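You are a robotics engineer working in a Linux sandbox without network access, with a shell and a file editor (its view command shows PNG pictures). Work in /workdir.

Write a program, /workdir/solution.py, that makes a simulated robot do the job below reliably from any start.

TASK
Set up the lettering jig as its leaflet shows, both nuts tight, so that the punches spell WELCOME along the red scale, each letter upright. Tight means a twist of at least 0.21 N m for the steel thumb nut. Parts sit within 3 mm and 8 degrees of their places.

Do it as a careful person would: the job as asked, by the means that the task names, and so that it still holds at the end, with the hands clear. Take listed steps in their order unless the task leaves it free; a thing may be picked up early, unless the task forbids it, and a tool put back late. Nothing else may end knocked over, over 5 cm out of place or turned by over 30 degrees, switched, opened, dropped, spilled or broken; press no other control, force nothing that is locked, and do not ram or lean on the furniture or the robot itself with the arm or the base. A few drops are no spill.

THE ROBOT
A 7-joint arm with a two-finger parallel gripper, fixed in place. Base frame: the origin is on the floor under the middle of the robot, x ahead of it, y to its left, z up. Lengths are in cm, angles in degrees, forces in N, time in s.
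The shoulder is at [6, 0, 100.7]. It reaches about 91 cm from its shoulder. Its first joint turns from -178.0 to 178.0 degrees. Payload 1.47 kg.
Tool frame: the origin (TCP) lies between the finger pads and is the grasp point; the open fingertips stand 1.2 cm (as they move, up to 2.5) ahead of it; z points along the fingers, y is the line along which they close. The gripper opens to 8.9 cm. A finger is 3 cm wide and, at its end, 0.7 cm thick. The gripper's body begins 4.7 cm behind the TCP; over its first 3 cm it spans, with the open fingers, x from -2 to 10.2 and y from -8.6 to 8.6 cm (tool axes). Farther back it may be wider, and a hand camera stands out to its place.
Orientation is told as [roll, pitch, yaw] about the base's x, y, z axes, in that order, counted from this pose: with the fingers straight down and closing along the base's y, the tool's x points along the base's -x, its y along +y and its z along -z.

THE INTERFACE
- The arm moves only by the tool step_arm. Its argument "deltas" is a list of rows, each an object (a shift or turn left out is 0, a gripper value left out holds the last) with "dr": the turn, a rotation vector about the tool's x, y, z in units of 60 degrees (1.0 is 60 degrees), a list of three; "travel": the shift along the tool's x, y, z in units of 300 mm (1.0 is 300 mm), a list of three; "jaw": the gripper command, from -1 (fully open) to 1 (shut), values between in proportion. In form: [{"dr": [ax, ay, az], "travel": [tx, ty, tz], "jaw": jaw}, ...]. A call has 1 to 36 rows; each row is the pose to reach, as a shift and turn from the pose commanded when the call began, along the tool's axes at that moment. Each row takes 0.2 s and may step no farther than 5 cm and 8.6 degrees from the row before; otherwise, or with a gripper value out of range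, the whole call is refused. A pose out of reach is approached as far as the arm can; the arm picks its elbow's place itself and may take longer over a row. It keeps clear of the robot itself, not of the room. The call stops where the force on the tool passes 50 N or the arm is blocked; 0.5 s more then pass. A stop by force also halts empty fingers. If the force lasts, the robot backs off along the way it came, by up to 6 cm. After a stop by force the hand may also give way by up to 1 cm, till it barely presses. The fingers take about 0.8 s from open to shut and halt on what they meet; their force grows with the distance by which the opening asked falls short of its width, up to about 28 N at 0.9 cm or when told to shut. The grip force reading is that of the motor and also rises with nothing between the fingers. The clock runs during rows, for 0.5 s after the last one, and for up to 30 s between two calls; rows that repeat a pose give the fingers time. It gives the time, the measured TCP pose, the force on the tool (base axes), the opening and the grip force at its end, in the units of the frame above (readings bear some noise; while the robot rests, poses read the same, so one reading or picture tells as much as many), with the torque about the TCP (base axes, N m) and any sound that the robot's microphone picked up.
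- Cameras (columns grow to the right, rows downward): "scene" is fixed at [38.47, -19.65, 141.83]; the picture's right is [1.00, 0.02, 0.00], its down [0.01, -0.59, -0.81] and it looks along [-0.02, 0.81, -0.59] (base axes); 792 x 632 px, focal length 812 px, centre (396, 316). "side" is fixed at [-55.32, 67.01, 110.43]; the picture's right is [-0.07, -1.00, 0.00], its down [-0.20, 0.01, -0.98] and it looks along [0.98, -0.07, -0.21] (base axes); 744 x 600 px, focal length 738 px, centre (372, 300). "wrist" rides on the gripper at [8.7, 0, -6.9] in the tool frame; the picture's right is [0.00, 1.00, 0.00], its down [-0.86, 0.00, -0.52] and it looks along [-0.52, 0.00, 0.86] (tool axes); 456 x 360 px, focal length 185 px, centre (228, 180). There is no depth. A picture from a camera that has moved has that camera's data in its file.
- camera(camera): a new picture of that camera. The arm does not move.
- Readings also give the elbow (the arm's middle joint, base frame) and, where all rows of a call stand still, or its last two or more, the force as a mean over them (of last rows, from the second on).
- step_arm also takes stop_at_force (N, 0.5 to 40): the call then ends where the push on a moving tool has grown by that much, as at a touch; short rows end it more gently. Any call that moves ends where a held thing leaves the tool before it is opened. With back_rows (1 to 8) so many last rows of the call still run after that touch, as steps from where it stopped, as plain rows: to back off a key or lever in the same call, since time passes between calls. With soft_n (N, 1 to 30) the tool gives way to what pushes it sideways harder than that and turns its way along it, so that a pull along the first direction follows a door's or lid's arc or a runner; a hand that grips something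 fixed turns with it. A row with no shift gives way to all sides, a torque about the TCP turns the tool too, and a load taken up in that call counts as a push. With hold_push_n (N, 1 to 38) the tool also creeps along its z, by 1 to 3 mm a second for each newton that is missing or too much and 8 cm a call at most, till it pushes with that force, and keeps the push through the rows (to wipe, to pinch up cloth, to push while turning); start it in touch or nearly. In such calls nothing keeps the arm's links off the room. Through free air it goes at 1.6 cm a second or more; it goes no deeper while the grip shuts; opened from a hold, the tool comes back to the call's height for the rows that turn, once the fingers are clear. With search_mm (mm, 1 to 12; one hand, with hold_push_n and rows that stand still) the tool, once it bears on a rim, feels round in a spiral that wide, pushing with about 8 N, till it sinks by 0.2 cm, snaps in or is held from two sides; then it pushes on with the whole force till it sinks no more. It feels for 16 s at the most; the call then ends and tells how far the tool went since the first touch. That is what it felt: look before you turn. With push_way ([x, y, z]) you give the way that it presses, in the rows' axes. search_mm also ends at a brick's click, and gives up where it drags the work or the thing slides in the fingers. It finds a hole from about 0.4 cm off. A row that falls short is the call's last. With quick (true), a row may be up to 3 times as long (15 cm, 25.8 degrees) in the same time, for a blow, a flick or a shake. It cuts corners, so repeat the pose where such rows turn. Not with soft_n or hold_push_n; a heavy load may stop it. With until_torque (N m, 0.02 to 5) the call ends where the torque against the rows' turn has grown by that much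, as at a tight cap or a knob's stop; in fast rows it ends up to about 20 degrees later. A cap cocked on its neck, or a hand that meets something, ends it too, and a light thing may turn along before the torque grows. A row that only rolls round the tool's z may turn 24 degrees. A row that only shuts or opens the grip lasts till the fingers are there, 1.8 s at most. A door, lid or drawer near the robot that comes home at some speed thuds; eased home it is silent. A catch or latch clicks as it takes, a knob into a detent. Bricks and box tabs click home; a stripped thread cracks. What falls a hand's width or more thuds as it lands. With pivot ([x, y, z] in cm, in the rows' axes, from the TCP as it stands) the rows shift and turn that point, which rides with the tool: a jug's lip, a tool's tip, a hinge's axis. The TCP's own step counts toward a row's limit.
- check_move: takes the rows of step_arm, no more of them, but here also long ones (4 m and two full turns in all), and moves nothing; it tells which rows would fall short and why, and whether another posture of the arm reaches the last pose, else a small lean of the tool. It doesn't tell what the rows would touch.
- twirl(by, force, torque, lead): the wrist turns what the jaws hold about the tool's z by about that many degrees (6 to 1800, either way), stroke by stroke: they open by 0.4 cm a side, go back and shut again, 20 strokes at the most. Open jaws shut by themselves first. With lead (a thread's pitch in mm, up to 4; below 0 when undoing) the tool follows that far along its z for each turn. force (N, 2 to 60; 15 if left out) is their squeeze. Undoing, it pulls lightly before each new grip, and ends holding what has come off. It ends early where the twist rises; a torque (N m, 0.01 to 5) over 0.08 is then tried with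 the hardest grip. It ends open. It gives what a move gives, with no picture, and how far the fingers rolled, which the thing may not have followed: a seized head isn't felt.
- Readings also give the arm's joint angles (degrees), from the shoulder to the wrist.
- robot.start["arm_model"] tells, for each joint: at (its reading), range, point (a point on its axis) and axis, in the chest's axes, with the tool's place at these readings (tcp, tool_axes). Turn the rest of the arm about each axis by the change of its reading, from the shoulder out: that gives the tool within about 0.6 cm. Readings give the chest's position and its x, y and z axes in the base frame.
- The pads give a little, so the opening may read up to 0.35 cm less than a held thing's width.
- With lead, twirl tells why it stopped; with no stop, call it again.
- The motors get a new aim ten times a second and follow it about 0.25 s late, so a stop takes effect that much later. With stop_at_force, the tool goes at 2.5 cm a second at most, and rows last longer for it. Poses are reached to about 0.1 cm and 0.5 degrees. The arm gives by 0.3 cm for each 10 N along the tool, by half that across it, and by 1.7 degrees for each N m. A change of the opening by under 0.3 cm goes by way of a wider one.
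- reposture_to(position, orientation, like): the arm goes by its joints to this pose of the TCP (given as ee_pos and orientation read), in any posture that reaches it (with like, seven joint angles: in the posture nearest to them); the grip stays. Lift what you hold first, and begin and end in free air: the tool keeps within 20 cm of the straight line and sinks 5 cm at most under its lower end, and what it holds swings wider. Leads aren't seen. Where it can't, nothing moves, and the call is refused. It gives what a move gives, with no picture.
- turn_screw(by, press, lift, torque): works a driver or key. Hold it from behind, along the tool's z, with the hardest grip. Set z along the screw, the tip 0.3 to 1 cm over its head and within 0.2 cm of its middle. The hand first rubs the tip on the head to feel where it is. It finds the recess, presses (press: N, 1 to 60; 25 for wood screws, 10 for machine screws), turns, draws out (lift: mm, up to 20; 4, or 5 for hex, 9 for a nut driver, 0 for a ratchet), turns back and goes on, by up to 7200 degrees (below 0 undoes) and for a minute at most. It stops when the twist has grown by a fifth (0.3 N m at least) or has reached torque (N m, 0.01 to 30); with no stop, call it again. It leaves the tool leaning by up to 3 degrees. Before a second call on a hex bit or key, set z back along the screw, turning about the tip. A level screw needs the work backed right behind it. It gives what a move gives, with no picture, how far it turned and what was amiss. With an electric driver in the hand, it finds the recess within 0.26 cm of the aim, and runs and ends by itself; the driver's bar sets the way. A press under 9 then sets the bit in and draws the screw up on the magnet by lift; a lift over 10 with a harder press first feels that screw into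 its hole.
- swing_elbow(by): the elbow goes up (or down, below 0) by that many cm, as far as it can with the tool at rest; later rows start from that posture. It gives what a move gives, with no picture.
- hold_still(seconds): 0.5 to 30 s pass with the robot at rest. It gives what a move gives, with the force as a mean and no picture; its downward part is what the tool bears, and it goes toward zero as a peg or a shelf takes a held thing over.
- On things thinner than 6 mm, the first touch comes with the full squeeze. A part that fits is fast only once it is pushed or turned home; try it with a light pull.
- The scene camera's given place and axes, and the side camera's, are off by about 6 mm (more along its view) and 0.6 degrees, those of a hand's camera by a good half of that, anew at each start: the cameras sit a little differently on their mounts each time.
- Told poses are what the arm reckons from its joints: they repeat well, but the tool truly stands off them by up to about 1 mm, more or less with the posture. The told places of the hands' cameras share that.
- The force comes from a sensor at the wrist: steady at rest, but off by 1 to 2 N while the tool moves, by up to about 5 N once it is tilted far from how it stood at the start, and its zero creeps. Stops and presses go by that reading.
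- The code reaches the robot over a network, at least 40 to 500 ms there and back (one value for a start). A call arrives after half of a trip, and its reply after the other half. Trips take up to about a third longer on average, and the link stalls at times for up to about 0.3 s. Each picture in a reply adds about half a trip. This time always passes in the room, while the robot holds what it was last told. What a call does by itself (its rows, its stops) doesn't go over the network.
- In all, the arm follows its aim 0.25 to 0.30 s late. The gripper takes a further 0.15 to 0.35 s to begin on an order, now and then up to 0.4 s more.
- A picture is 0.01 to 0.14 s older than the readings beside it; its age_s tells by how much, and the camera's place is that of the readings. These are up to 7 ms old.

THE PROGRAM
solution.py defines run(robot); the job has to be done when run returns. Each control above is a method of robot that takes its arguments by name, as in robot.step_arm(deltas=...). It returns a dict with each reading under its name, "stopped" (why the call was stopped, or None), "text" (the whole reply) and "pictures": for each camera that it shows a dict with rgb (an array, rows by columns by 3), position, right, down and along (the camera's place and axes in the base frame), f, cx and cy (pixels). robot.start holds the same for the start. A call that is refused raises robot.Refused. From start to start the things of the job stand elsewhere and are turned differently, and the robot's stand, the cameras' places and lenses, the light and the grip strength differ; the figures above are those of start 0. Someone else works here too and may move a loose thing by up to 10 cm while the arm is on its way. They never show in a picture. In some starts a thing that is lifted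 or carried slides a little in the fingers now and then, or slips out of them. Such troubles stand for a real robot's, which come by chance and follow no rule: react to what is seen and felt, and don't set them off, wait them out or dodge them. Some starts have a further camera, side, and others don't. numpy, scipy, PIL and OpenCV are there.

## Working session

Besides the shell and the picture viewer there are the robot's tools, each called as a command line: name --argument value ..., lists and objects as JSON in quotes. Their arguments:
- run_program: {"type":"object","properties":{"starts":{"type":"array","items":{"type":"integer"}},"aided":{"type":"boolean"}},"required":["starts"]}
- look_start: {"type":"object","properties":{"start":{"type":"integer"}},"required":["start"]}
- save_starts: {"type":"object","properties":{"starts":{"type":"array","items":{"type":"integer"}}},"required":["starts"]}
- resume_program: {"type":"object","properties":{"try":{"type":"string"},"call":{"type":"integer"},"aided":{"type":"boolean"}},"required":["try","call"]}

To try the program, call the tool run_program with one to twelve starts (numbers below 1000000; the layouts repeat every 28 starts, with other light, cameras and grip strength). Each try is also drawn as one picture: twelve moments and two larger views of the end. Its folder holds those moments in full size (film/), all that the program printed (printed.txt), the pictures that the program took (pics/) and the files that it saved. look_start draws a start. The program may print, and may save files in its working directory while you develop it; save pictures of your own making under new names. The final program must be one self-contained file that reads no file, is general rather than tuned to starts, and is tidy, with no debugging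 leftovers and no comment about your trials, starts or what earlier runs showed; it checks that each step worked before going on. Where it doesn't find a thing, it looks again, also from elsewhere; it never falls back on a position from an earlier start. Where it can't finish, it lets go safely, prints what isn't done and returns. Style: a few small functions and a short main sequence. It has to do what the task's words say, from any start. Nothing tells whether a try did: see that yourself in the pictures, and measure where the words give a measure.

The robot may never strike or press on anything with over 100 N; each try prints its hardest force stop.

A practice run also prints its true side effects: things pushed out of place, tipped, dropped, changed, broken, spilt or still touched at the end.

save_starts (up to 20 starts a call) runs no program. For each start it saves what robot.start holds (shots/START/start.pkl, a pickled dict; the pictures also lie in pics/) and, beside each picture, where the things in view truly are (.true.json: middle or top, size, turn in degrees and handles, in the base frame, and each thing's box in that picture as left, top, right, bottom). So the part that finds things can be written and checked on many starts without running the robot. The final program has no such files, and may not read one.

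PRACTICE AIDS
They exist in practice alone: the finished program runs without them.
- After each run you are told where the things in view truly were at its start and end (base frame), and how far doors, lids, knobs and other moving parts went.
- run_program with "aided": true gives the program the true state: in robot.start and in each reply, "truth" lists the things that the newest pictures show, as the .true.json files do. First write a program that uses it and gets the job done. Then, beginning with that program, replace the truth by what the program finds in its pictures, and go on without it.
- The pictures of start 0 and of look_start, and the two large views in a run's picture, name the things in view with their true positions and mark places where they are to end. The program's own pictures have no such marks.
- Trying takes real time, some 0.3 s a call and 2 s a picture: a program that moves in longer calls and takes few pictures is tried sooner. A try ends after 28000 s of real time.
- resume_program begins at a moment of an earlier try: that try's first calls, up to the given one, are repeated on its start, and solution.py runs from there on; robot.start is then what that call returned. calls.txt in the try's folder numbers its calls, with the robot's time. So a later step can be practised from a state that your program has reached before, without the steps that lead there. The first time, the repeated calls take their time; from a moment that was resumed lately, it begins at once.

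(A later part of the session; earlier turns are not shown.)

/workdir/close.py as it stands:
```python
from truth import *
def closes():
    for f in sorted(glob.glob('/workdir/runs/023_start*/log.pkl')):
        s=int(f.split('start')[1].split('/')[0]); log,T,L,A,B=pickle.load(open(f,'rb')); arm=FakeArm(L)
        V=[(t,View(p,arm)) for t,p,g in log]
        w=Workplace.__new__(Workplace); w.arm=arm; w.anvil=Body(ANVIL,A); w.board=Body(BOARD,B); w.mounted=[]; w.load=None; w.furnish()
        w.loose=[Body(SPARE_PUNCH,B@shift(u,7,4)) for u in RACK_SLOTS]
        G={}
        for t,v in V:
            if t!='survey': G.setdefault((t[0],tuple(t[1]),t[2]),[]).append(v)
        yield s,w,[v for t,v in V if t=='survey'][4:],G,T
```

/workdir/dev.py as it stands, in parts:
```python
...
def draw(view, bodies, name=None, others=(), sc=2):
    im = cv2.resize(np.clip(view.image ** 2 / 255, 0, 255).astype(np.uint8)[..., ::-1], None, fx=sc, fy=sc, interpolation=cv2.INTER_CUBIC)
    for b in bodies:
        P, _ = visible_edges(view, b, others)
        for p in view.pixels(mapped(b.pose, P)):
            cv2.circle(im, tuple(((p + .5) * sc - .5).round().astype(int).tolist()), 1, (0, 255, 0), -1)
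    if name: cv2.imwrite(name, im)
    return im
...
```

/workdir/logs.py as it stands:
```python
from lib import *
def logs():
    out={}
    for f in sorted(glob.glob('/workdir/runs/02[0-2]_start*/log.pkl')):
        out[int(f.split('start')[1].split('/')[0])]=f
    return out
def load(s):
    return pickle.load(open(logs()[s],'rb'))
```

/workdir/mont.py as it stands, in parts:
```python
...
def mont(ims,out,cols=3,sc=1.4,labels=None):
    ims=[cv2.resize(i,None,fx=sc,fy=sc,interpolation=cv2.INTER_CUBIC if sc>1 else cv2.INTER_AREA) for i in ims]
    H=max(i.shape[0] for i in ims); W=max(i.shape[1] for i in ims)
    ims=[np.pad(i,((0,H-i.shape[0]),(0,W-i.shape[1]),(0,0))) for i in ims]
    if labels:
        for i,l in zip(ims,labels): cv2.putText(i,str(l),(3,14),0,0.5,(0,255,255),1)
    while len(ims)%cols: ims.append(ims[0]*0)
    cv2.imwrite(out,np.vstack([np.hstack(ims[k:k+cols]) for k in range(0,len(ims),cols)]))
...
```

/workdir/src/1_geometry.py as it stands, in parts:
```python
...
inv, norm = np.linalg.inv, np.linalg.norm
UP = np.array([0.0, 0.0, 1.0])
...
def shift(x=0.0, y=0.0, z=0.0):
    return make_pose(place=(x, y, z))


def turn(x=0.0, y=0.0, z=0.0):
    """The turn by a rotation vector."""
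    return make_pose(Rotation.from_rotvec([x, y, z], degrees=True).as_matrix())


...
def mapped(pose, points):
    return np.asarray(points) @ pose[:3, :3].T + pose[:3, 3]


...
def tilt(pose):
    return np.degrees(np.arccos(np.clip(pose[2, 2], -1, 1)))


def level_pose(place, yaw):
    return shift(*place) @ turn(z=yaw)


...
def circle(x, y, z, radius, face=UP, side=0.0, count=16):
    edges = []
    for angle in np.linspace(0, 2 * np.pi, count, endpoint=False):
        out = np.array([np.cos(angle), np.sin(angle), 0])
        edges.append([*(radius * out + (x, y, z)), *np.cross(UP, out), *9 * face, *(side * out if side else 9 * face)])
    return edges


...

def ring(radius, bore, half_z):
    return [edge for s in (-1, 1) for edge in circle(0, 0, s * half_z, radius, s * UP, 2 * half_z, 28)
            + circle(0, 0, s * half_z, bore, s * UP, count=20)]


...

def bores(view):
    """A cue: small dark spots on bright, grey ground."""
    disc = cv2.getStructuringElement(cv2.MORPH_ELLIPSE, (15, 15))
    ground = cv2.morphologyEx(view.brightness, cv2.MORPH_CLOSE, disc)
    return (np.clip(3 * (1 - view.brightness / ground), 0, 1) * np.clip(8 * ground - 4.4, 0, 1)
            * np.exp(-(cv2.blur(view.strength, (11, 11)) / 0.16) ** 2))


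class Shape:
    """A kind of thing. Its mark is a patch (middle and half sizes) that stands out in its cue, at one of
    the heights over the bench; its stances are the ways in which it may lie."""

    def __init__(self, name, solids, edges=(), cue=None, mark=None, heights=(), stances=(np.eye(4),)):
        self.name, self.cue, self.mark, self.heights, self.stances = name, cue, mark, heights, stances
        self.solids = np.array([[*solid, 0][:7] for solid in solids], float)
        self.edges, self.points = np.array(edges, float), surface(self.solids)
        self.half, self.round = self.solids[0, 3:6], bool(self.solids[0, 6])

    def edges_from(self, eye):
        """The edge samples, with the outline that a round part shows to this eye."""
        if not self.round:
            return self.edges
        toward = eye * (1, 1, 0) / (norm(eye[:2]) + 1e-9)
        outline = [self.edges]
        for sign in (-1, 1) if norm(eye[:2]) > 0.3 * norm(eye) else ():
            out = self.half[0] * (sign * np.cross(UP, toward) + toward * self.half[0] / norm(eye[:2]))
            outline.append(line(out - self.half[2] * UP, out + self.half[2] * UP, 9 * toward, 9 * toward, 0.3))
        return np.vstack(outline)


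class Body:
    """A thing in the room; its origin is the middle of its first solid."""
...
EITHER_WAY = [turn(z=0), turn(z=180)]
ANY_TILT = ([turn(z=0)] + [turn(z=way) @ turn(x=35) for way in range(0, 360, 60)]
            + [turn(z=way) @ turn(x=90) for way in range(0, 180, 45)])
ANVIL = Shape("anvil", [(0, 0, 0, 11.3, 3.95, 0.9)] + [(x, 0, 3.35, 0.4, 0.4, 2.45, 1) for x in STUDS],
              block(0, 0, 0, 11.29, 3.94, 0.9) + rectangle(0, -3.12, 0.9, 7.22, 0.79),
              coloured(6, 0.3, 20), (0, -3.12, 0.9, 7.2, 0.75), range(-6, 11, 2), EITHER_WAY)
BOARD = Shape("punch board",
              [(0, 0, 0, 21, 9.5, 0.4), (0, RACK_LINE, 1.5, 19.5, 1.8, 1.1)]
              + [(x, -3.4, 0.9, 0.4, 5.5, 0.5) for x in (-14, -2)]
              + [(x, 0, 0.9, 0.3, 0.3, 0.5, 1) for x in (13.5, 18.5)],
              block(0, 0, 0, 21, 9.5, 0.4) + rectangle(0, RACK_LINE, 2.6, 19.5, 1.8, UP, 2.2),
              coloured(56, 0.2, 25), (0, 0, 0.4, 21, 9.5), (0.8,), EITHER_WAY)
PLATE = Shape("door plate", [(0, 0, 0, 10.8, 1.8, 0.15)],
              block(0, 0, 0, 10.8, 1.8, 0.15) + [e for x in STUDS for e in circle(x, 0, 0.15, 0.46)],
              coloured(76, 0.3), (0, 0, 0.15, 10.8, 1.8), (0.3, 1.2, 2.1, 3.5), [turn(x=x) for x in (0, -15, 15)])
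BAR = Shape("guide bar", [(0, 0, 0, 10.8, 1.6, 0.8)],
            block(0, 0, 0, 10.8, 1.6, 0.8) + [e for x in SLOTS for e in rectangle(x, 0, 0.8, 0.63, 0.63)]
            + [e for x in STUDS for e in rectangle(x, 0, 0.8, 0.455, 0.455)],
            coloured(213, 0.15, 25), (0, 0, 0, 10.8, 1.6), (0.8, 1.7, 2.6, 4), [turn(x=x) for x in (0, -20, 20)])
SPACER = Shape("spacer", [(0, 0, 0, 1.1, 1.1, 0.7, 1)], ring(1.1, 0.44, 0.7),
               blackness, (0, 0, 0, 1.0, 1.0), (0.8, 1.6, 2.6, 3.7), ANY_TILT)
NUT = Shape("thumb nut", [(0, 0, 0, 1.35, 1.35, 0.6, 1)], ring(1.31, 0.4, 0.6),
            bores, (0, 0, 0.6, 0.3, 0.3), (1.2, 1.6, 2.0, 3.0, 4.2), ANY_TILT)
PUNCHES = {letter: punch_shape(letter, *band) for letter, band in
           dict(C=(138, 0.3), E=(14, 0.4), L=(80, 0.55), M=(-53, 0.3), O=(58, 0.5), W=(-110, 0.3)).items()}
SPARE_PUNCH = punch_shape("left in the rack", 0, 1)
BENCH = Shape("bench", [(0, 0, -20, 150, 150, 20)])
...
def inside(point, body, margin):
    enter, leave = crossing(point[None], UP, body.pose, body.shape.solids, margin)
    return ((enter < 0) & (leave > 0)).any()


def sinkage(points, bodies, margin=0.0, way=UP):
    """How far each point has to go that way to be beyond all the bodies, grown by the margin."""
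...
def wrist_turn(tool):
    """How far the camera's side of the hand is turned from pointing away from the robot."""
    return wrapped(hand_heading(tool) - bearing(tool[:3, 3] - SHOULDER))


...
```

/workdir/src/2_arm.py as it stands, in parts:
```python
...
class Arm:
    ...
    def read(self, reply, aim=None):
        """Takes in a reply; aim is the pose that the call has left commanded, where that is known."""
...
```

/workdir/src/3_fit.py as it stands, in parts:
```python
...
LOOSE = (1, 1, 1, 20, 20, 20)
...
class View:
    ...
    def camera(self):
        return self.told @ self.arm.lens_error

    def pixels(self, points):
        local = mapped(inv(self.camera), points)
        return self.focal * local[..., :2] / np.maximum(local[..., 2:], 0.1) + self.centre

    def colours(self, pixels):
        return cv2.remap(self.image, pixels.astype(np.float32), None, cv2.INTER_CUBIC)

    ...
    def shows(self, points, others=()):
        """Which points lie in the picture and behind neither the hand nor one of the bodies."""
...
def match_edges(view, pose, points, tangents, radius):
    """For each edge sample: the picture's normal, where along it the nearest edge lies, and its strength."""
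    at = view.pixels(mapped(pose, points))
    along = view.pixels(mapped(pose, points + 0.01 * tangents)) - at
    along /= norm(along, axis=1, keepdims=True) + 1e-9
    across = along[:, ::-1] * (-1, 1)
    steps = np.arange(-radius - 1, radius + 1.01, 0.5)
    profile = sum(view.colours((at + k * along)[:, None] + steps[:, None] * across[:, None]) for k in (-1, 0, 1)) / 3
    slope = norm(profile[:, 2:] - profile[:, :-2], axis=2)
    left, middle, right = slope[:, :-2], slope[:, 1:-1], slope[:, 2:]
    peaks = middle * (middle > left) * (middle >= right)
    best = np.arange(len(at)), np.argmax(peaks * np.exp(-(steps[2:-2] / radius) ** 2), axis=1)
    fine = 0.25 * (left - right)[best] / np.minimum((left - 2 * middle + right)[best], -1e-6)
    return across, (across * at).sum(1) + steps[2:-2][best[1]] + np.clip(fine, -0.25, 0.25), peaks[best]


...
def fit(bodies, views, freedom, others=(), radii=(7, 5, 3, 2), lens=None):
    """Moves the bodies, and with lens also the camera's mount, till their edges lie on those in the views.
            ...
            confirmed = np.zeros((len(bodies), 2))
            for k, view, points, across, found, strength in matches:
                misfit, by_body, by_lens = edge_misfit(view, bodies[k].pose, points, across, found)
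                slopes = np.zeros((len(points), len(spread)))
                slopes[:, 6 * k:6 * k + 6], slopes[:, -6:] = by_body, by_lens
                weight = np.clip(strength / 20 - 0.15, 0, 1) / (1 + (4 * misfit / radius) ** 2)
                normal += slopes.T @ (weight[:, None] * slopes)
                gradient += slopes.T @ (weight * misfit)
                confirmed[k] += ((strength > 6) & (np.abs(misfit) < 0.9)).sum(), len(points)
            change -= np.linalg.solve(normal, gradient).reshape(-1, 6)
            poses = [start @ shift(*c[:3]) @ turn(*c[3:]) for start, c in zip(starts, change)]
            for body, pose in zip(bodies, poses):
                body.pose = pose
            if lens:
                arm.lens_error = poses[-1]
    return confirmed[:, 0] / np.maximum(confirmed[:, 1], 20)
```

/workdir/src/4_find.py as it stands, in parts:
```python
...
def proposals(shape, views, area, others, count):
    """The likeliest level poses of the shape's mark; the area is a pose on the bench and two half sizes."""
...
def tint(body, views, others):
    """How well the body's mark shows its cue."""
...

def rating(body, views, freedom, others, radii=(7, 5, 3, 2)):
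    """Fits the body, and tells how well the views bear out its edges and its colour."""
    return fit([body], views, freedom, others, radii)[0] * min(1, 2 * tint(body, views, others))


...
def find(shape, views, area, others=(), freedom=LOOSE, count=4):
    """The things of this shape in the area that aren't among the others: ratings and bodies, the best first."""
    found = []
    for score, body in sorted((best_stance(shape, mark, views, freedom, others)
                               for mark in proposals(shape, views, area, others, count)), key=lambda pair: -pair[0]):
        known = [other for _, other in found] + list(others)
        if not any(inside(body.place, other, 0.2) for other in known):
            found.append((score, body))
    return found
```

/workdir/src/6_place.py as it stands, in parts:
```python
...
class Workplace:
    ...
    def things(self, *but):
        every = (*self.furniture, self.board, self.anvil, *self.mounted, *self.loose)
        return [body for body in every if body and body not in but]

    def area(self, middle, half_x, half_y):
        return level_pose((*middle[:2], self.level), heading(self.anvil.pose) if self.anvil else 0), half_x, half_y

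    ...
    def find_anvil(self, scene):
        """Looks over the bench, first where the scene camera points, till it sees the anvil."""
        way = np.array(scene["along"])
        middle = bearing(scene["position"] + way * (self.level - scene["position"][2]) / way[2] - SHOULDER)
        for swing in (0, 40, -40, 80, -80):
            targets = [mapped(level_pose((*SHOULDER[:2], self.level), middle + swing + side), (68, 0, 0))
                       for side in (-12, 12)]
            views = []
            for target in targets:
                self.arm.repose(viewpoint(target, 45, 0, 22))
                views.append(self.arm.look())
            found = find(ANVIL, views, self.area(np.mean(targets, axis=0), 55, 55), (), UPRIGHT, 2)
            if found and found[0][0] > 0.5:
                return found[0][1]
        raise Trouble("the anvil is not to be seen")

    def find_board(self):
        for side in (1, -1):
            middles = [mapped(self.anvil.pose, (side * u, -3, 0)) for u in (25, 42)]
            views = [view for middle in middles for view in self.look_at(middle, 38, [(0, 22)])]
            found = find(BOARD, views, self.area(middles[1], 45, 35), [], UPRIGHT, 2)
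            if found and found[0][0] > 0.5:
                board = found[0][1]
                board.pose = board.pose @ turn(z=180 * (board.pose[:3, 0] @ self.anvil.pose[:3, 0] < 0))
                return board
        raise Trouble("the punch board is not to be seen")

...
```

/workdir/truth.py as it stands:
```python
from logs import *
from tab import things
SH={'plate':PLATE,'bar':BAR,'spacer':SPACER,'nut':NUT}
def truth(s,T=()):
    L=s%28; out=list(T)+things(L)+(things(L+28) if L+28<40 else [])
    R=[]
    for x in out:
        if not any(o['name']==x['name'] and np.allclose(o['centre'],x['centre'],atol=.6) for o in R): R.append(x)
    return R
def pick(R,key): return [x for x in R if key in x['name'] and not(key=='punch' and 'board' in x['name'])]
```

View /workdir/pics/v.png

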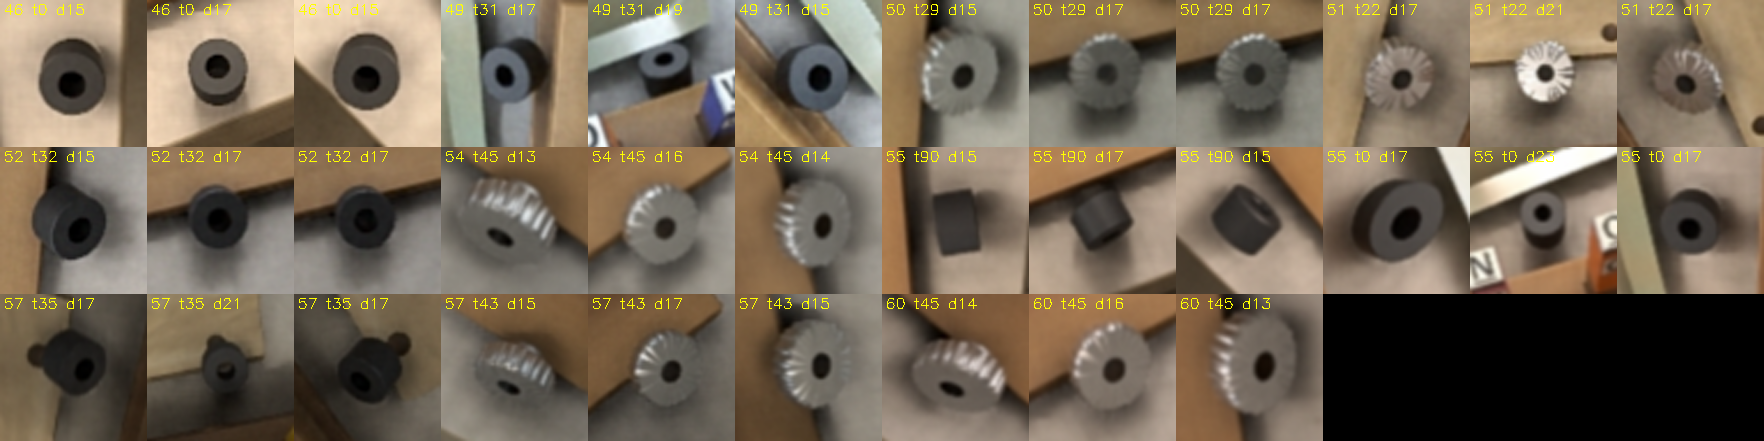

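```bash
cd /workdir; cat > t10.py <<'EOF'
from close import *
for s,w,SV,G,T in closes():
    if s in (50,52):
      for (n,c,t),vs in G.items():
        print(s,n[-6:],c,[(v.tool[:3,3].round(1).tolist(),round(wrist_turn(v.tool)),round(180-tilt(v.tool))) for v in vs])
EOF
python3 t10.py; tail -22 runs/023_start50/calls.txt | cut -c1-200
```

```text
50 spacer (49.3, 31.6, 75.5) [([46.1, 33.8, 83.3], -74, 5), ([42.3, 26.5, 80.9], 0, 35), ([50.4, 27.9, 83.3], 74, 5)]
50 spacer (59.9, 26.7, 75.5) [([56.8, 24.5, 83.3], 74, 5), ([50.1, 23.6, 80.9], 0, 35), ([56.2, 29.5, 85.2], -73, 5)]
50 mb nut (47.0, 24.4, 75.0) [([43.2, 27.1, 82.8], -75, 5), ([39.0, 20.2, 80.4], -1, 35), ([39.1, 20.3, 80.4], -1, 34)]
50 mb nut (53.3, 24.9, 75.4) [([39.2, 20.3, 80.4], -1, 34), ([38.7, 20.9, 80.1], -13, 40), ([46.7, 26.7, 83.4], -81, 8)]
52 spacer (47.5, 25.0, 75.1) [([44.5, 27.5, 82.9], -74, 5), ([40.0, 20.7, 80.5], -1, 35), ([40.0, 20.7, 80.5], -1, 35)]
52 spacer (38.9, 30.7, 74.7) [([40.0, 20.9, 80.6], -1, 35), ([37.9, 23.7, 80.2], -20, 43), ([40.7, 30.9, 83.5], -84, 10)]
52 mb nut (47.1, 44.7, 75.4) [([49.5, 43.5, 86.7], -77, 7), ([43.9, 37.6, 81.4], -3, 37), ([48.7, 40.1, 84.6], 53, 7)]
52 mb nut (51.5, 33.5, 75.4) [([50.0, 28.4, 81.6], 61, 2), ([42.9, 28.6, 79.8], -9, 36), ([47.9, 35.4, 82.9], -78, 7)]
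29 57.4 s step_arm
30 57.4 s camera
31 61.3 s step_arm
32 61.4 s camera
33 63.3 s step_arm
34 63.4 s camera
35 67.2 s step_arm
36 67.2 s camera
37 71.0 s step_arm
38 71.0 s camera
39 73.5 s step_arm
40 73.6 s camera
41 77.8 s step_arm
42 77.8 s camera
43 79.2 s step_arm
44 79.2 s camera
45 80.5 s step_arm
46 80.6 s camera
47 82.3 s step_arm
48 82.4 s camera
49 86.1 s step_arm
50 86.2 s camera
```

```bash
cd /workdir; python3 -c "
import pickle
st=pickle.load(open('shots/0/start.pkl','rb'))
m=st['arm_model']
for k,v in m.items(): print(k,v)
print(st['text'][:900])
"; ls runs/023_start50
```

```text
at [77.65, 5.11, 0.71, 98.07, -0.11, 76.83, -101.54]
range [[-175.0, 175.0], [-116.0, 118.0], [-175.0, 175.0], [-3.0, 181.0], [-175.0, 175.0], [-95.0, 178.0], [-175.0, 175.0]]
point [[6.0, 0.0, 0.0], [6.0, 0.0, 0.0], [6.56, 2.55, 29.18], [7.61, 7.67, 28.72], [14.7, 42.06, 28.46], [14.7, 42.06, 28.46], [16.24, 49.5, 18.76]]
axis [[0.0, 0.0, 1.0], [-0.9769, 0.2138, 0.0], [0.019, 0.0869, 0.996], [-0.9794, 0.2018, 0.0011], [0.1962, 0.9537, -0.2279], [-0.9795, 0.2014, -0.0008], [0.0008, -0.0003, -1.0]]
slides [False, False, False, False, False, False, False]
tcp [16.25, 49.5, 3.78]
tool_axes [[-1.0, 0.0013, -0.0008], [0.0013, 1.0, -0.0003], [0.0008, -0.0003, -1.0]]
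t: 0.0
ee_pos: [16.22, 49.51, 104.47]
orientation: [0.0, 0.0, -0.1]
ft_force: [0.0, 0.0, 0.0]
torque: [0.0, 0.0, 0.0]
finger_gap: 8.88
finger_force: 0.1
joint angles: [77.7, 5.1, 0.7, 98.1, -0.1, 76.8, -101.5]
elbow: [7.58, 7.69, 129.4]
chest position: [-0.01, -0.03, 100.69]
chest axes: [[1.0, 0.0004, 0.0], [-0.0004, 1.0, 0.0], [0.0, 0.0, 1.0]]
calls.txt
film
film.png
log.pkl
pics
printed.txt
solution.py
```

```bash
cd /workdir; cat > t11.py <<'EOF'
from close import *
for s,w,SV,G,T in closes():
    o=''
    for (n,c,t),vs in G.items():
        sh=NUT if 'nut' in n else SPACER; o+=' |%s t%d'%(sh.name[:1],t)
        others=w.things()+[Body(SH[k],level_pose(x['centre'],x['yaw'])) for k in('plate','bar') for x in pick(T,k)[:1]]+[Body(NUT if 'nut' in k[0] else SPACER,shift(*k[1])) for k in G if k[1]!=c]
        for z in (sh,NUT if sh is SPACER else SPACER):
            F=find(z,vs,w.area(c,10,10),others,LOOSE,3)
            tr=[f for f in F if norm(f[1].place-c)<1.2]; fa=[f for f in F if f not in tr]
            if z is sh: o+=' %.2f e%.1f t%d'%(tr[0][0],norm(tr[0][1].place-c),tilt(tr[0][1].pose)) if tr else ' MISS'
            else: o+=' o%.2f'%(tr[0][0] if tr else 0)
            if fa and fa[0][0]>.4: o+=' F%s%.2f'%(z.name[0],fa[0][0])
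    print(s,o)
EOF
time python3 t11.py
```

```text
46  |s t0 1.00 e0.1 t0 o0.31 |s t0 MISS o0.00 Ft0.52 |t t0 MISS Ft0.53 o0.00 |t t0 MISS Ft0.54 o0.00
47  |s t0 0.94 e0.1 t0 o0.48 |s t0 0.95 e0.1 t0 o0.49 |t t0 0.82 e0.2 t5 o0.00 Fs0.54 |t t0 0.80 e0.2 t5 o0.00
48  |s t0 0.92 e0.1 t1 o0.42 Ft0.46 |s t0 0.97 e0.1 t0 o0.41 Ft0.47 |t t0 0.76 e0.2 t7 o0.00 |t t0 0.79 e0.2 t0 o0.00
49  |s t31 MISS Fs0.53 o0.00 Ft0.41 |s t0 0.98 e0.2 t0 Fs0.59 o0.00 Ft0.49 |t t0 0.84 e0.3 t0 o0.00 Fs0.42 |t t0 0.55 e0.3 t8 Ft0.50 o0.00
50  |s t0 0.91 e0.2 t0 Fs0.51 o0.58 |s t0 MISS o0.00 Ft0.55 |t t29 0.79 e0.1 t27 o0.00 |t t0 0.80 e0.3 t2 o0.00
51  |s t0 0.99 e0.1 t0 Fs0.43 o0.19 |s t0 0.99 e0.1 t0 o0.00 |t t22 0.84 e0.2 t23 Ft0.51 o0.00 Fs0.44 |t t0 0.81 e0.2 t1 o0.00 Fs0.43
52  |s t32 0.96 e0.2 t32 Fs0.50 o0.00 Ft0.65 |s t0 0.99 e0.2 t1 Fs0.41 o0.38 Ft0.51 |t t0 0.63 e0.4 t7 Ft0.45 o0.00 |t t0 0.69 e0.2 t2 o0.00 Fs0.51
53  |s t0 0.73 e0.1 t0 o0.54 |s t0 0.73 e0.1 t0 o0.48 |t t0 0.62 e0.3 t18 o0.00 |t t0 0.63 e0.2 t14 Ft0.54 o0.00
54  |s t0 0.95 e0.1 t1 o0.46 |s t0 0.93 e0.1 t0 o0.49 |t t0 0.78 e0.3 t0 o0.00 |t t45 0.62 e0.1 t41 o0.00
55  |s t90 0.73 e0.1 t87 o0.00 |s t0 0.51 e0.4 t33 Fs0.61 o0.50 |t t0 0.80 e0.2 t12 o0.00 |t t0 MISS Ft0.41 o0.00 Fs0.48
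57  |s t35 0.92 e0.2 t35 o0.00 Ft0.44 |s t0 0.98 e0.2 t0 o0.41 Ft0.51 |t t0 0.52 e0.2 t1 o0.00 |t t43 0.62 e0.3 t21 Ft0.45 o0.00
60  |s t0 0.94 e0.3 t1 o0.39 Ft0.43 |s t0 MISS o0.00 Ft0.60 |t t0 MISS o0.00 Fs0.42 |t t45 0.65 e0.2 t42 o0.00
real	1m27.148s
user	1m26.199s
sys	0m1.092s
```

```bash
cd /workdir; python3 - <<'EOF'
s=open('src/1_geometry.py').read()
a=s.index('def bores'); b=s.index('class Shape')
s=s[:a]+'''def bores(view):
    """A cue: small dark spots on grey ground."""
    disc = cv2.getStructuringElement(cv2.MORPH_ELLIPSE, (17, 17))
    ground = cv2.morphologyEx(view.brightness, cv2.MORPH_CLOSE, disc)
    colour = cv2.morphologyEx(view.strength, cv2.MORPH_OPEN, disc)
    return np.clip(3.5 * (1 - view.brightness / ground), 0, 1) * np.exp(-(colour / 0.09) ** 2)


'''+s[b:]
open('src/1_geometry.py','w').write(s)
s=open('src/3_fit.py').read()
a=s.index('    profile = sum('); b=s.index('    left, middle, right')
s=s[:a]+'''    strips = [view.colours((at + k * along)[:, None] + steps[:, None] * across[:, None]) for k in (-1, 0, 1)]
    profile = sum(strips) / 3
    slope = norm(profile[:, 2:] - profile[:, :-2], axis=2) - 0.5 * norm(strips[2] - strips[0], axis=2)[:, 1:-1]
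'''+s[b:]
s=s.replace("peaks = middle * (middle > left) * (middle >= right)","peaks = np.maximum(middle, 0) * (middle > left) * (middle >= right)")
s=s.replace("((strength > 6) & (np.abs(misfit) < 0.9)).sum()","(np.clip(strength / 6 - 0.4, 0, 1) * (np.abs(misfit) < 0.9)).sum()")
open('src/3_fit.py','w').write(s)
s=open('src/4_find.py').read()
s=s.replace("inside(body.place, other, 0.2)","inside(body.place, other, -0.35 if other.shape is BOARD else 0.2)")
open('src/4_find.py','w').write(s)
EOF
cat > t11.py <<'EOF'
from close import *
import sys
from multiprocessing import Pool
def job(k):
    s,w,SV,G,T=next(itertools.islice(closes(k),1)); o=''; ims=[]
    for (n,c,t),vs in G.items():
        sh=NUT if 'nut' in n else SPACER; o+=' |%s t%d'%(sh.name[:1],t)
        others=w.things()+[Body(SH[k],level_pose(x['centre'],x['yaw'])) for k in('plate','bar') for x in pick(T,k)[:1]]+[Body(NUT if 'nut' in k[0] else SPACER,shift(*k[1])) for k in G if k[1]!=c]
        for z in (sh,NUT if sh is SPACER else SPACER):
            F=find(z,vs,w.area(c,10,10),others,LOOSE,3)
            tr=[f for f in F if norm(f[1].place-c)<1.2]; fa=[f for f in F if f not in tr]
            if z is sh: o+=' %.2f e%.1f t%d'%(tr[0][0],norm(tr[0][1].place-c),tilt(tr[0][1].pose)) if tr else ' MISS'
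            else: o+=' o%.2f'%(tr[0][0] if tr else 0)
            bad=[]
            if z is sh and tr and (tr[0][0]<.5 or abs(tilt(tr[0][1].pose)-t)>12): bad.append(('T',tr[0]))
            if fa and fa[0][0]>.35: o+=' F%s%.2f'%(z.name[0],fa[0][0]); bad.append(('F',fa[0]))
            for l,(r,b) in bad:
                for v in vs: ims.append(('%d%s%s%.2f'%(s,l,z.name[0],r),cv2.getRectSubPix(draw(v,[b],None,others,2),(110,110),tuple(2*v.pixels(b.place)))))
    return '%d%s'%(s,o),ims
if __name__=='__main__':
    R=Pool(2).map(job,range(12))
    for o,_ in R: print(o)
    I=[i for _,ims in R for i in ims][:90]
    mont([i for _,i in I],'pics/v.png',15,1.1,[l for l,_ in I])
EOF
sed -i "s/def closes():/def closes(first=0):/; s#log.pkl')):#log.pkl'))[first:]:#" close.py; export OMP_NUM_THREADS=1; time python3 t11.py
```

```text
46 |s t0 1.00 e0.1 t0 o0.49 |s t0 1.00 e0.2 t0 Fs0.36 o0.49 |t t0 0.78 e0.2 t4 Ft0.49 o0.00 |t t0 0.75 e0.2 t4 o0.00
47 |s t0 0.94 e0.1 t0 o0.62 |s t0 0.95 e0.1 t0 o0.45 |t t0 0.73 e0.2 t5 o0.00 Fs0.48 |t t0 0.73 e0.2 t4 o0.00
48 |s t0 0.92 e0.1 t0 o0.52 Ft0.37 |s t0 0.95 e0.1 t0 o0.53 Ft0.50 |t t0 0.72 e0.2 t7 o0.00 |t t0 0.73 e0.2 t7 o0.00
49 |s t31 0.41 e1.2 t38 Fs0.39 o0.62 |s t0 0.98 e0.2 t0 Fs0.48 o0.52 Ft0.52 |t t0 0.78 e0.3 t5 o0.00 |t t0 0.51 e0.3 t5 Ft0.44 o0.00 Fs0.40
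50 |s t0 0.91 e0.2 t1 Fs0.44 o0.59 |s t0 0.91 e0.2 t0 o0.52 |t t29 0.78 e0.1 t27 o0.00 |t t0 0.80 e0.3 t3 o0.00
51 |s t0 0.99 e0.1 t0 Fs0.37 o0.51 |s t0 0.99 e0.1 t0 o0.55 |t t22 0.78 e0.1 t17 o0.00 |t t0 0.74 e0.2 t0 o0.00
52 |s t32 0.96 e0.2 t32 Fs0.58 o0.52 |s t0 0.98 e0.2 t1 o0.60 |t t0 0.74 e0.4 t4 Ft0.46 o0.00 |t t0 0.67 e0.3 t8 o0.00
53 |s t0 0.78 e0.1 t0 o0.52 |s t0 0.74 e0.1 t0 Fs0.42 o0.46 |t t0 0.51 e0.3 t18 o0.00 |t t0 0.62 e0.2 t15 Ft0.53 o0.00
54 |s t0 0.95 e0.1 t1 o0.48 |s t0 0.94 e0.1 t0 o0.51 |t t0 0.71 e0.3 t1 o0.00 |t t45 0.60 e0.1 t42 o0.00 Fs0.36
55 |s t90 0.79 e0.1 t88 o0.42 |s t0 0.56 e0.4 t35 Fs0.36 o0.57 |t t0 0.77 e0.2 t13 o0.00 |t t0 0.75 e0.2 t7 Ft0.48 o0.00 Fs0.45
57 |s t35 0.89 e0.2 t34 o0.56 |s t0 0.97 e0.2 t0 o0.50 |t t0 0.87 e0.2 t2 Ft0.36 o0.00 |t t43 0.59 e0.3 t21 Ft0.43 o0.00
60 |s t0 0.93 e0.3 t0 o0.50 |s t0 0.94 e0.2 t1 o0.48 |t t0 0.74 e0.3 t3 o0.00 |t t45 0.65 e0.2 t44 o0.00
real	0m58.430s
user	1m40.727s
sys	0m1.025s
```

View /workdir/pics/v.png

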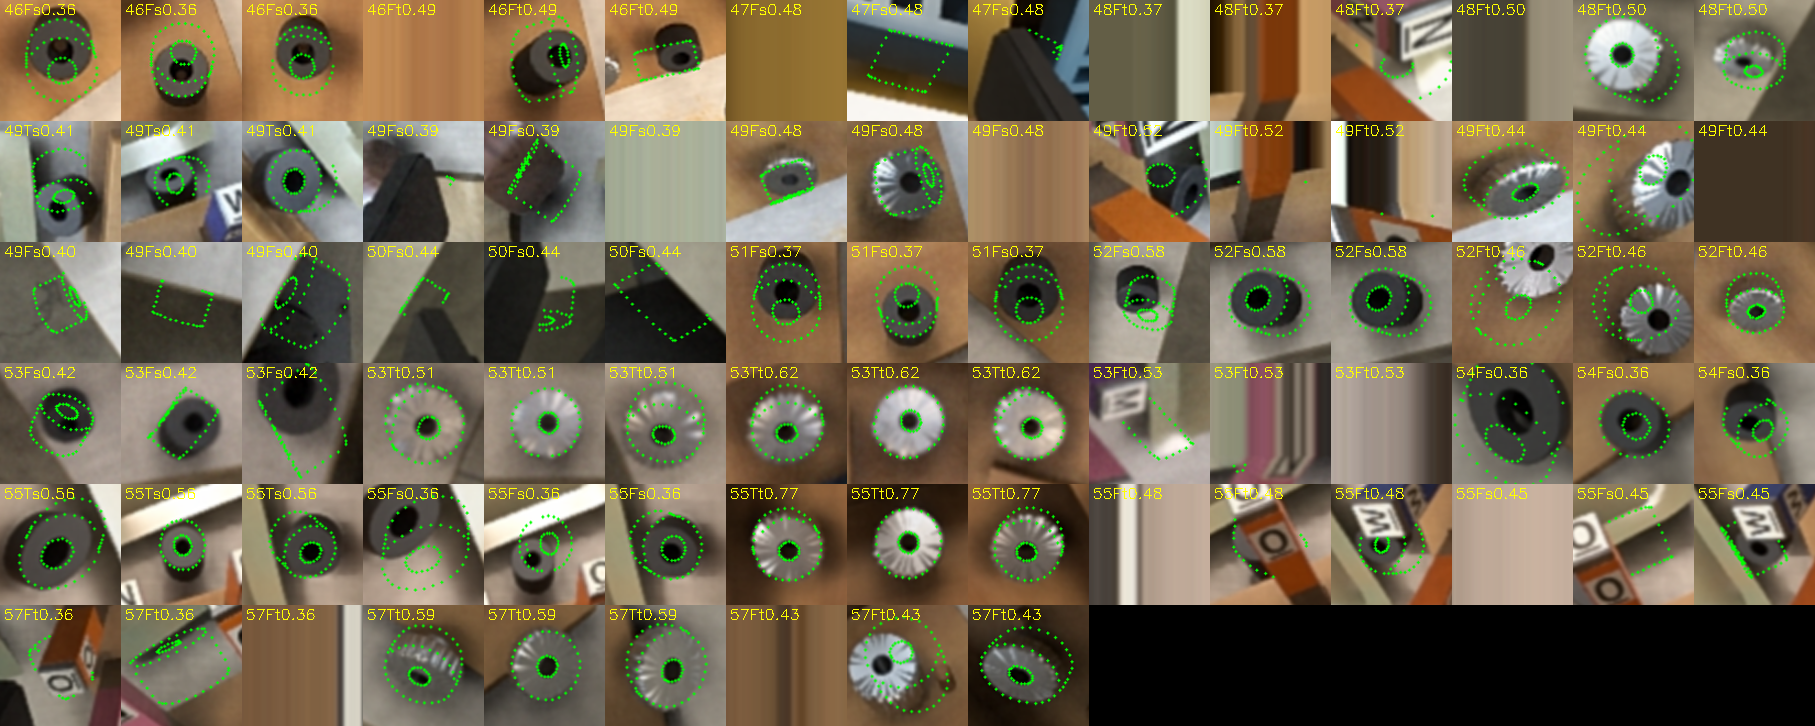

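```bash
cd /workdir; python3 - <<'EOF'
s=open('src/1_geometry.py').read()
s=s.replace('''def ring(radius, bore, half_z):
    return [edge for s in (-1, 1) for edge in circle(0, 0, s * half_z, radius, s * UP, 2 * half_z, 28)''','''def ring(radius, bore, half_z, side):
    """The rims of a ring; with next to no side, only those count that make its outline."""
    return [edge for s in (-1, 1) for edge in circle(0, 0, s * half_z, radius, s * UP, side, 28)''')
s=s.replace("ring(1.1, 0.44, 0.7)","ring(1.1, 0.44, 0.7, 1.4)").replace("ring(1.31, 0.4, 0.6)","ring(1.31, 0.4, 0.6, 0.01)")
s=s.replace("[turn(z=way) @ turn(x=35) for way in range(0, 360, 60)]","[turn(z=way + lean) @ turn(x=lean) for way in range(0, 360, 60) for lean in (20, 45)]")
s=s.replace("(1.2, 1.6, 2.0, 3.0, 4.2), ANY_TILT","(1.2, 1.5, 1.8, 2.1, 2.4, 3.1, 4.2), ANY_TILT")
s=s.replace('SPARE_PUNCH = ','RINGS = [SPACER, NUT]\nSPARE_PUNCH = ')
open('src/1_geometry.py','w').write(s)
s=open('src/3_fit.py').read()
s=s.replace("np.maximum(confirmed[:, 1], 20)","np.maximum(confirmed[:, 1], 25 * min(len(views), 3))")
open('src/3_fit.py','w').write(s)
s=open('src/4_find.py').read()
a=s.index('def rating')
s=s[:a]+'''def rating(body, views, freedom, others, radii=(5, 3, 2)):
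    """Fits the body, and tells how well the views bear out its edges and its colour."""
    return fit([body], views, freedom, others, radii)[0] * min(1, 2 * tint(body, views, others))


def could_rest(body, others):
    """Whether the body neither sinks into the others nor floats over them."""
    depths = sinkage(mapped(body.pose, body.shape.points), others)
    return not others or (np.percentile(depths, 90) < 0.35 and depths.max() > -1.4)


def best_of(bodies, views, freedom, others):
    """Of several guesses at one thing, the rating and the body that the views bear out best."""
    place = bodies[0].place
    views = sorted(views, key=lambda view: norm(view.camera[:3, 3] - place) + 99 * (not view.shows(place[None])[0]))[:4]
    near = [other for other in others if inside(place, other, 3 + 2 * bodies[0].shape.half.max())]
    bodies = sorted(bodies, key=lambda body: -rating(body, views, freedom, near, (6,)))[:4]
    return max(((rating(body, views, freedom, near) * could_rest(body, near), body) for body in bodies),
               key=lambda pair: pair[0])


def find(shapes, views, area, others=(), freedom=LOOSE, count=3):
    """The things of these shapes in the area that aren't among the others: ratings and bodies, the best first."""
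    rated = [best_of([Body(shape, mark @ stance @ inv(shift(*marked.mark[:3])))
                      for shape in shapes for stance in shape.stances], views, freedom, others)
             for marked in shapes for mark in proposals(marked, views, area, others, count)]
    found = []
    for score, body in sorted(rated, key=lambda pair: -pair[0]):
        if score > 0.3 and not any(inside(body.place, other, 1) for _, other in found):
            found.append((score, body))
    return found
'''
open('src/4_find.py','w').write(s)
s=open('src/6_place.py').read().replace("find(ANVIL,","find([ANVIL],").replace("find(BOARD,","find([BOARD],")
open('src/6_place.py','w').write(s)
s=open('t11.py').read()
s=s.replace("for z in (sh,NUT if sh is SPACER else SPACER):\n            F=find(z,","for z in (sh,):\n            F=find(RINGS,").replace("' %.2f e%.1f t%d'%(tr[0][0],","' %s%.2f e%.1f t%d'%('' if tr[0][1].shape is sh else 'WRONG',tr[0][0],").replace("z.name[0],fa[0][0])","fa[0][1].shape.name[0],fa[0][0])")
open('t11.py','w').write(s)
EOF
export OMP_NUM_THREADS=1; time python3 t11.py
cat > t12.py <<'EOF'
from close import *
D=[]
for s,w,SV,G,T in closes():
    for (n,c,t),vs in G.items():
        if 'nut' in n and t==0: D.append((w,np.array(c),vs))
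for r,h,b in [(1.31,.6,.4),(1.35,.6,.4),(1.27,.6,.4),(1.31,.52,.4),(1.35,.52,.4),(1.35,.45,.4),(1.31,.6,.36),(1.31,.6,.44)]:
    E=[e for s in(-1,1) for e in circle(0,0,s*h,r,s*UP,.01,28)+circle(0,0,s*.6,b,s*UP,count=20)]
    sh=Shape('n',NUT.solids,E); R=[]
    for w,c,vs in D:
        B=Body(sh,shift(*c+(0,0,.1))); q=fit([B],vs,(1,1,1,.02,.02,.02),w.things(),(4,3,2))[0]; z=B.place[2]-w.board.place[2]-(c[2]-74.4)
        fit([B],vs,LOOSE,w.things(),(3,2,2)); R.append((q,z,tilt(B.pose)))
    print(r,h,b,np.mean(R,0),np.std(R,0))
EOF
python3 t12.py
```

```text
46 |s t0 0.99 e0.1 t0 |s t0 1.00 e0.2 t0 |t t0 0.79 e0.3 t3 Fs0.60 |t t0 0.78 e0.2 t4
47 |s t0 0.92 e0.1 t0 |s t0 0.93 e0.1 t0 |t t0 0.74 e0.3 t6 |t t0 0.74 e0.2 t4
48 |s t0 0.93 e0.1 t1 |s t0 0.94 e0.1 t0 Ft0.47 |t t0 0.76 e0.2 t7 |t t0 0.74 e0.2 t7
49 |s t31 0.85 e0.2 t30 |s t0 0.99 e0.2 t0 Ft0.45 |t t0 0.77 e0.3 t2 Ft0.37 |t t0 0.53 e0.3 t7 Ft0.36
50 |s t0 0.93 e0.2 t0 |s t0 0.89 e0.2 t0 |t t29 0.77 e0.2 t14 Ft0.40 |t t0 0.76 e0.3 t1
51 |s t0 0.99 e0.1 t0 |s t0 0.98 e0.1 t0 |t t22 0.82 e0.2 t21 |t t0 0.75 e0.2 t3
52 |s t32 0.97 e0.2 t32 Fs0.48 |s t0 1.00 e0.2 t2 |t t0 0.74 e0.5 t4 Ft0.36 |t t0 0.68 e0.3 t9
53 |s t0 0.77 e0.1 t1 Ft0.36 |s t0 0.75 e0.1 t1 Fs0.40 |t t0 0.56 e0.2 t11 |t t0 0.66 e0.2 t14 Ft0.36
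54 |s t0 0.94 e0.1 t1 |s t0 0.91 e0.1 t0 |t t0 0.73 e0.3 t1 |t t45 0.64 e0.2 t42 Fs0.36
55 |s t90 0.76 e0.1 t89 |s t0 0.96 e0.1 t0 |t t0 0.79 e0.2 t12 Ft0.47 |t t0 0.79 e0.2 t8 Ft0.53
57 |s t35 0.89 e0.2 t36 Ft0.36 |s t0 0.97 e0.2 t0 |t t0 0.91 e0.2 t3 Ft0.44 |t t43 0.64 e0.2 t35 Ft0.48
60 |s t0 0.94 e0.3 t1 |s t0 0.95 e0.2 t1 |t t0 0.77 e0.3 t4 |t t45 0.69 e0.3 t46
1.31 0.6 0.4 [0.69 0.1  4.74] [0.08 0.06 2.39]
1.35 0.6 0.4 [0.71 0.05 4.01] [0.08 0.06 2.35]
1.27 0.6 0.4 [0.66 0.14 5.39] [0.08 0.05 2.42]
1.31 0.52 0.4 [0.67 0.13 4.87] [0.08 0.05 2.45]
1.35 0.52 0.4 [0.7  0.09 4.17] [0.08 0.06 2.44]
1.35 0.45 0.4 [0.69 0.12 4.34] [0.08 0.05 2.52]
1.31 0.6 0.36 [0.68 0.11 4.95] [0.08 0.06 2.74]
1.31 0.6 0.44 [0.61 0.12 4.85] [0.09 0.06 2.01]
real	0m50.211s
user	1m18.156s
sys	0m0.903s
```

```bash
cd /workdir; sed -i 's/^for r,h,b in .*/for r,h,b in [(1.35,.6,.38),(1.38,.6,.38),(1.41,.6,.38),(1.38,.52,.38),(1.35,.66,.38)]:/' t12.py; python3 t12.py; python3 -c "
from truth import *
print({(tuple(x['size']),x['tilt']) for i in range(12) for x in things(i) if 'nut' in x['name']})"
cat > t13.py <<'EOF'
from close import *
from multiprocessing import Pool
def job(k):
    s,w,SV,G,T=next(closes(k)); o=''; t0=time.time(); B=w.board.pose; R=truth(s,T)
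    known=w.things(); area=w.area(mapped(B,(-10,1,0)),45,18)
    for shapes,keys,n,cnt in (([PLATE],['plate'],1,2),([BAR],['bar'],1,2),(RINGS,['nut','spacer'],4,8)):
        F=find(shapes,SV,area,known,LOOSE,cnt); o+=' |'
        for k,(r,b) in enumerate(F[:n+2]):
            x=min([x for key in keys for x in pick(R,key)],key=lambda x:norm(b.place-x['centre'])); e=norm(b.place-x['centre'])
            o+=' %s%.2f(%s)'%(b.shape.name[0],r,'%s%.1f t%d/%d'%('' if b.shape.name[-3:] in x['name'] else 'WRONG',e,tilt(b.pose),x['tilt']) if e<1.5 else ('X' if k<n else '')+'%d,%d'%tuple(mapped(inv(B),b.place)[:2]))
        known+=[b for r,b in F[:n]]
    return '%d%s %.0fs'%(s,o,time.time()-t0)
if __name__=='__main__':
    for o in Pool(2).map(job,range(12)): print(o)
EOF
sed -i 's/ring(1.31, 0.4, 0.6, 0.01)/ring(1.36, 0.38, 0.6, 0.01)/' src/1_geometry.py; export OMP_NUM_THREADS=1; python3 t13.py
```

```text
1.35 0.6 0.38 [0.72 0.05 4.08] [0.08 0.06 2.63]
1.38 0.6 0.38 [0.7  0.03 3.34] [0.08 0.06 1.71]
1.41 0.6 0.38 [0.66 0.   3.03] [0.07 0.06 1.33]
1.38 0.52 0.38 [0.71 0.06 3.38] [0.08 0.06 1.99]
1.35 0.66 0.38 [0.71 0.03 3.98] [0.07 0.06 2.22]
{((2.9, 2.9, 1.3), 43), ((2.9, 2.9, 1.3), 0), ((2.9, 2.9, 1.3), 45), ((2.9, 2.9, 1.3), 13), ((2.9, 2.9, 1.3), 32), ((2.9, 2.9, 1.3), 6)}
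46 | d0.82(0.2 t1/0) | g0.98(0.2 t0/0) | s0.99(0.1 t0/0) s0.99(0.2 t1/0) t0.79(0.2 t0/0) t0.77(0.2 t4/0) t0.49(-52,11) 8s
47 | d0.85(0.3 t1/0) | g0.96(0.2 t4/5) | s0.90(0.2 t1/0) s0.82(0.1 t4/0) t0.77(0.3 t2/0) t0.75(0.6 t10/0) t0.42(14,14) t0.41(-52,12) 9s
48 | d0.93(0.2 t1/0) | g0.91(0.2 t0/0) | s0.87(0.2 t0/0) s0.82(0.2 t0/0) t0.77(0.4 t7/0) t0.73(0.3 t1/0) s0.50(-22,4) t0.42(-49,14) 11s
49 | d0.89(0.3 t2/0) | g0.96(0.3 t0/0) | s1.00(0.2 t0/0) s0.85(0.4 t33/31) t0.79(0.4 t1/0) t0.76(0.3 t0/0) s0.59(-22,4) 9s
50 | d0.85(0.3 t0/0) | g0.96(0.2 t23/24) | s0.97(0.2 t0/0) s0.91(0.2 t2/0) t0.69(0.2 t28/29) t0.68(0.3 t0/0) s0.49(17,1) t0.38(15,14) 9s
51 | d0.83(0.2 t2/0) | g0.99(0.2 t0/0) | s0.95(0.2 t0/0) s0.94(0.2 t0/0) t0.76(0.2 t19/22) t0.75(0.3 t6/0) t0.44(-52,15) t0.40(-50,15) 11s
52 | d0.86(0.2 t5/0) | g0.91(0.3 t1/0) | s0.97(0.1 t2/0) s0.88(0.2 t31/32) t0.82(0.3 t3/0) t0.81(0.3 t1/0) 8s
53 | d0.79(0.2 t0/0) | g0.67(0.1 t16/18) | s0.79(0.2 t2/0) s0.70(0.2 t2/0) t0.67(0.2 t3/0) t0.63(0.3 t4/0) 8s
54 | d0.86(0.3 t2/0) | g0.98(0.2 t0/0) | s0.97(0.2 t1/0) s0.90(0.2 t0/0) t0.75(0.3 t1/0) t0.39(X-53,11) 9s
55 | d0.87(0.2 t2/0) | g0.97(0.1 t0/0) | s0.87(0.2 t89/90) s0.84(0.2 t1/0) t0.77(0.2 t1/0) t0.76(0.2 t1/0) t0.36(13,14) t0.35(-53,13) 9s
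57 | d0.82(0.2 t3/0) | g0.97(0.1 t0/0) | s0.97(0.2 t0/0) s0.92(0.2 t33/35) t0.78(0.2 t1/0) 10s
60 | d0.85(0.3 t2/0) | g0.94(0.3 t0/0) | s0.96(0.3 t1/0) s0.88(0.3 t0/0) t0.84(0.4 t3/0) t0.56(0.3 t31/45) t0.40(-52,13) s0.31(17,1) 9s
```

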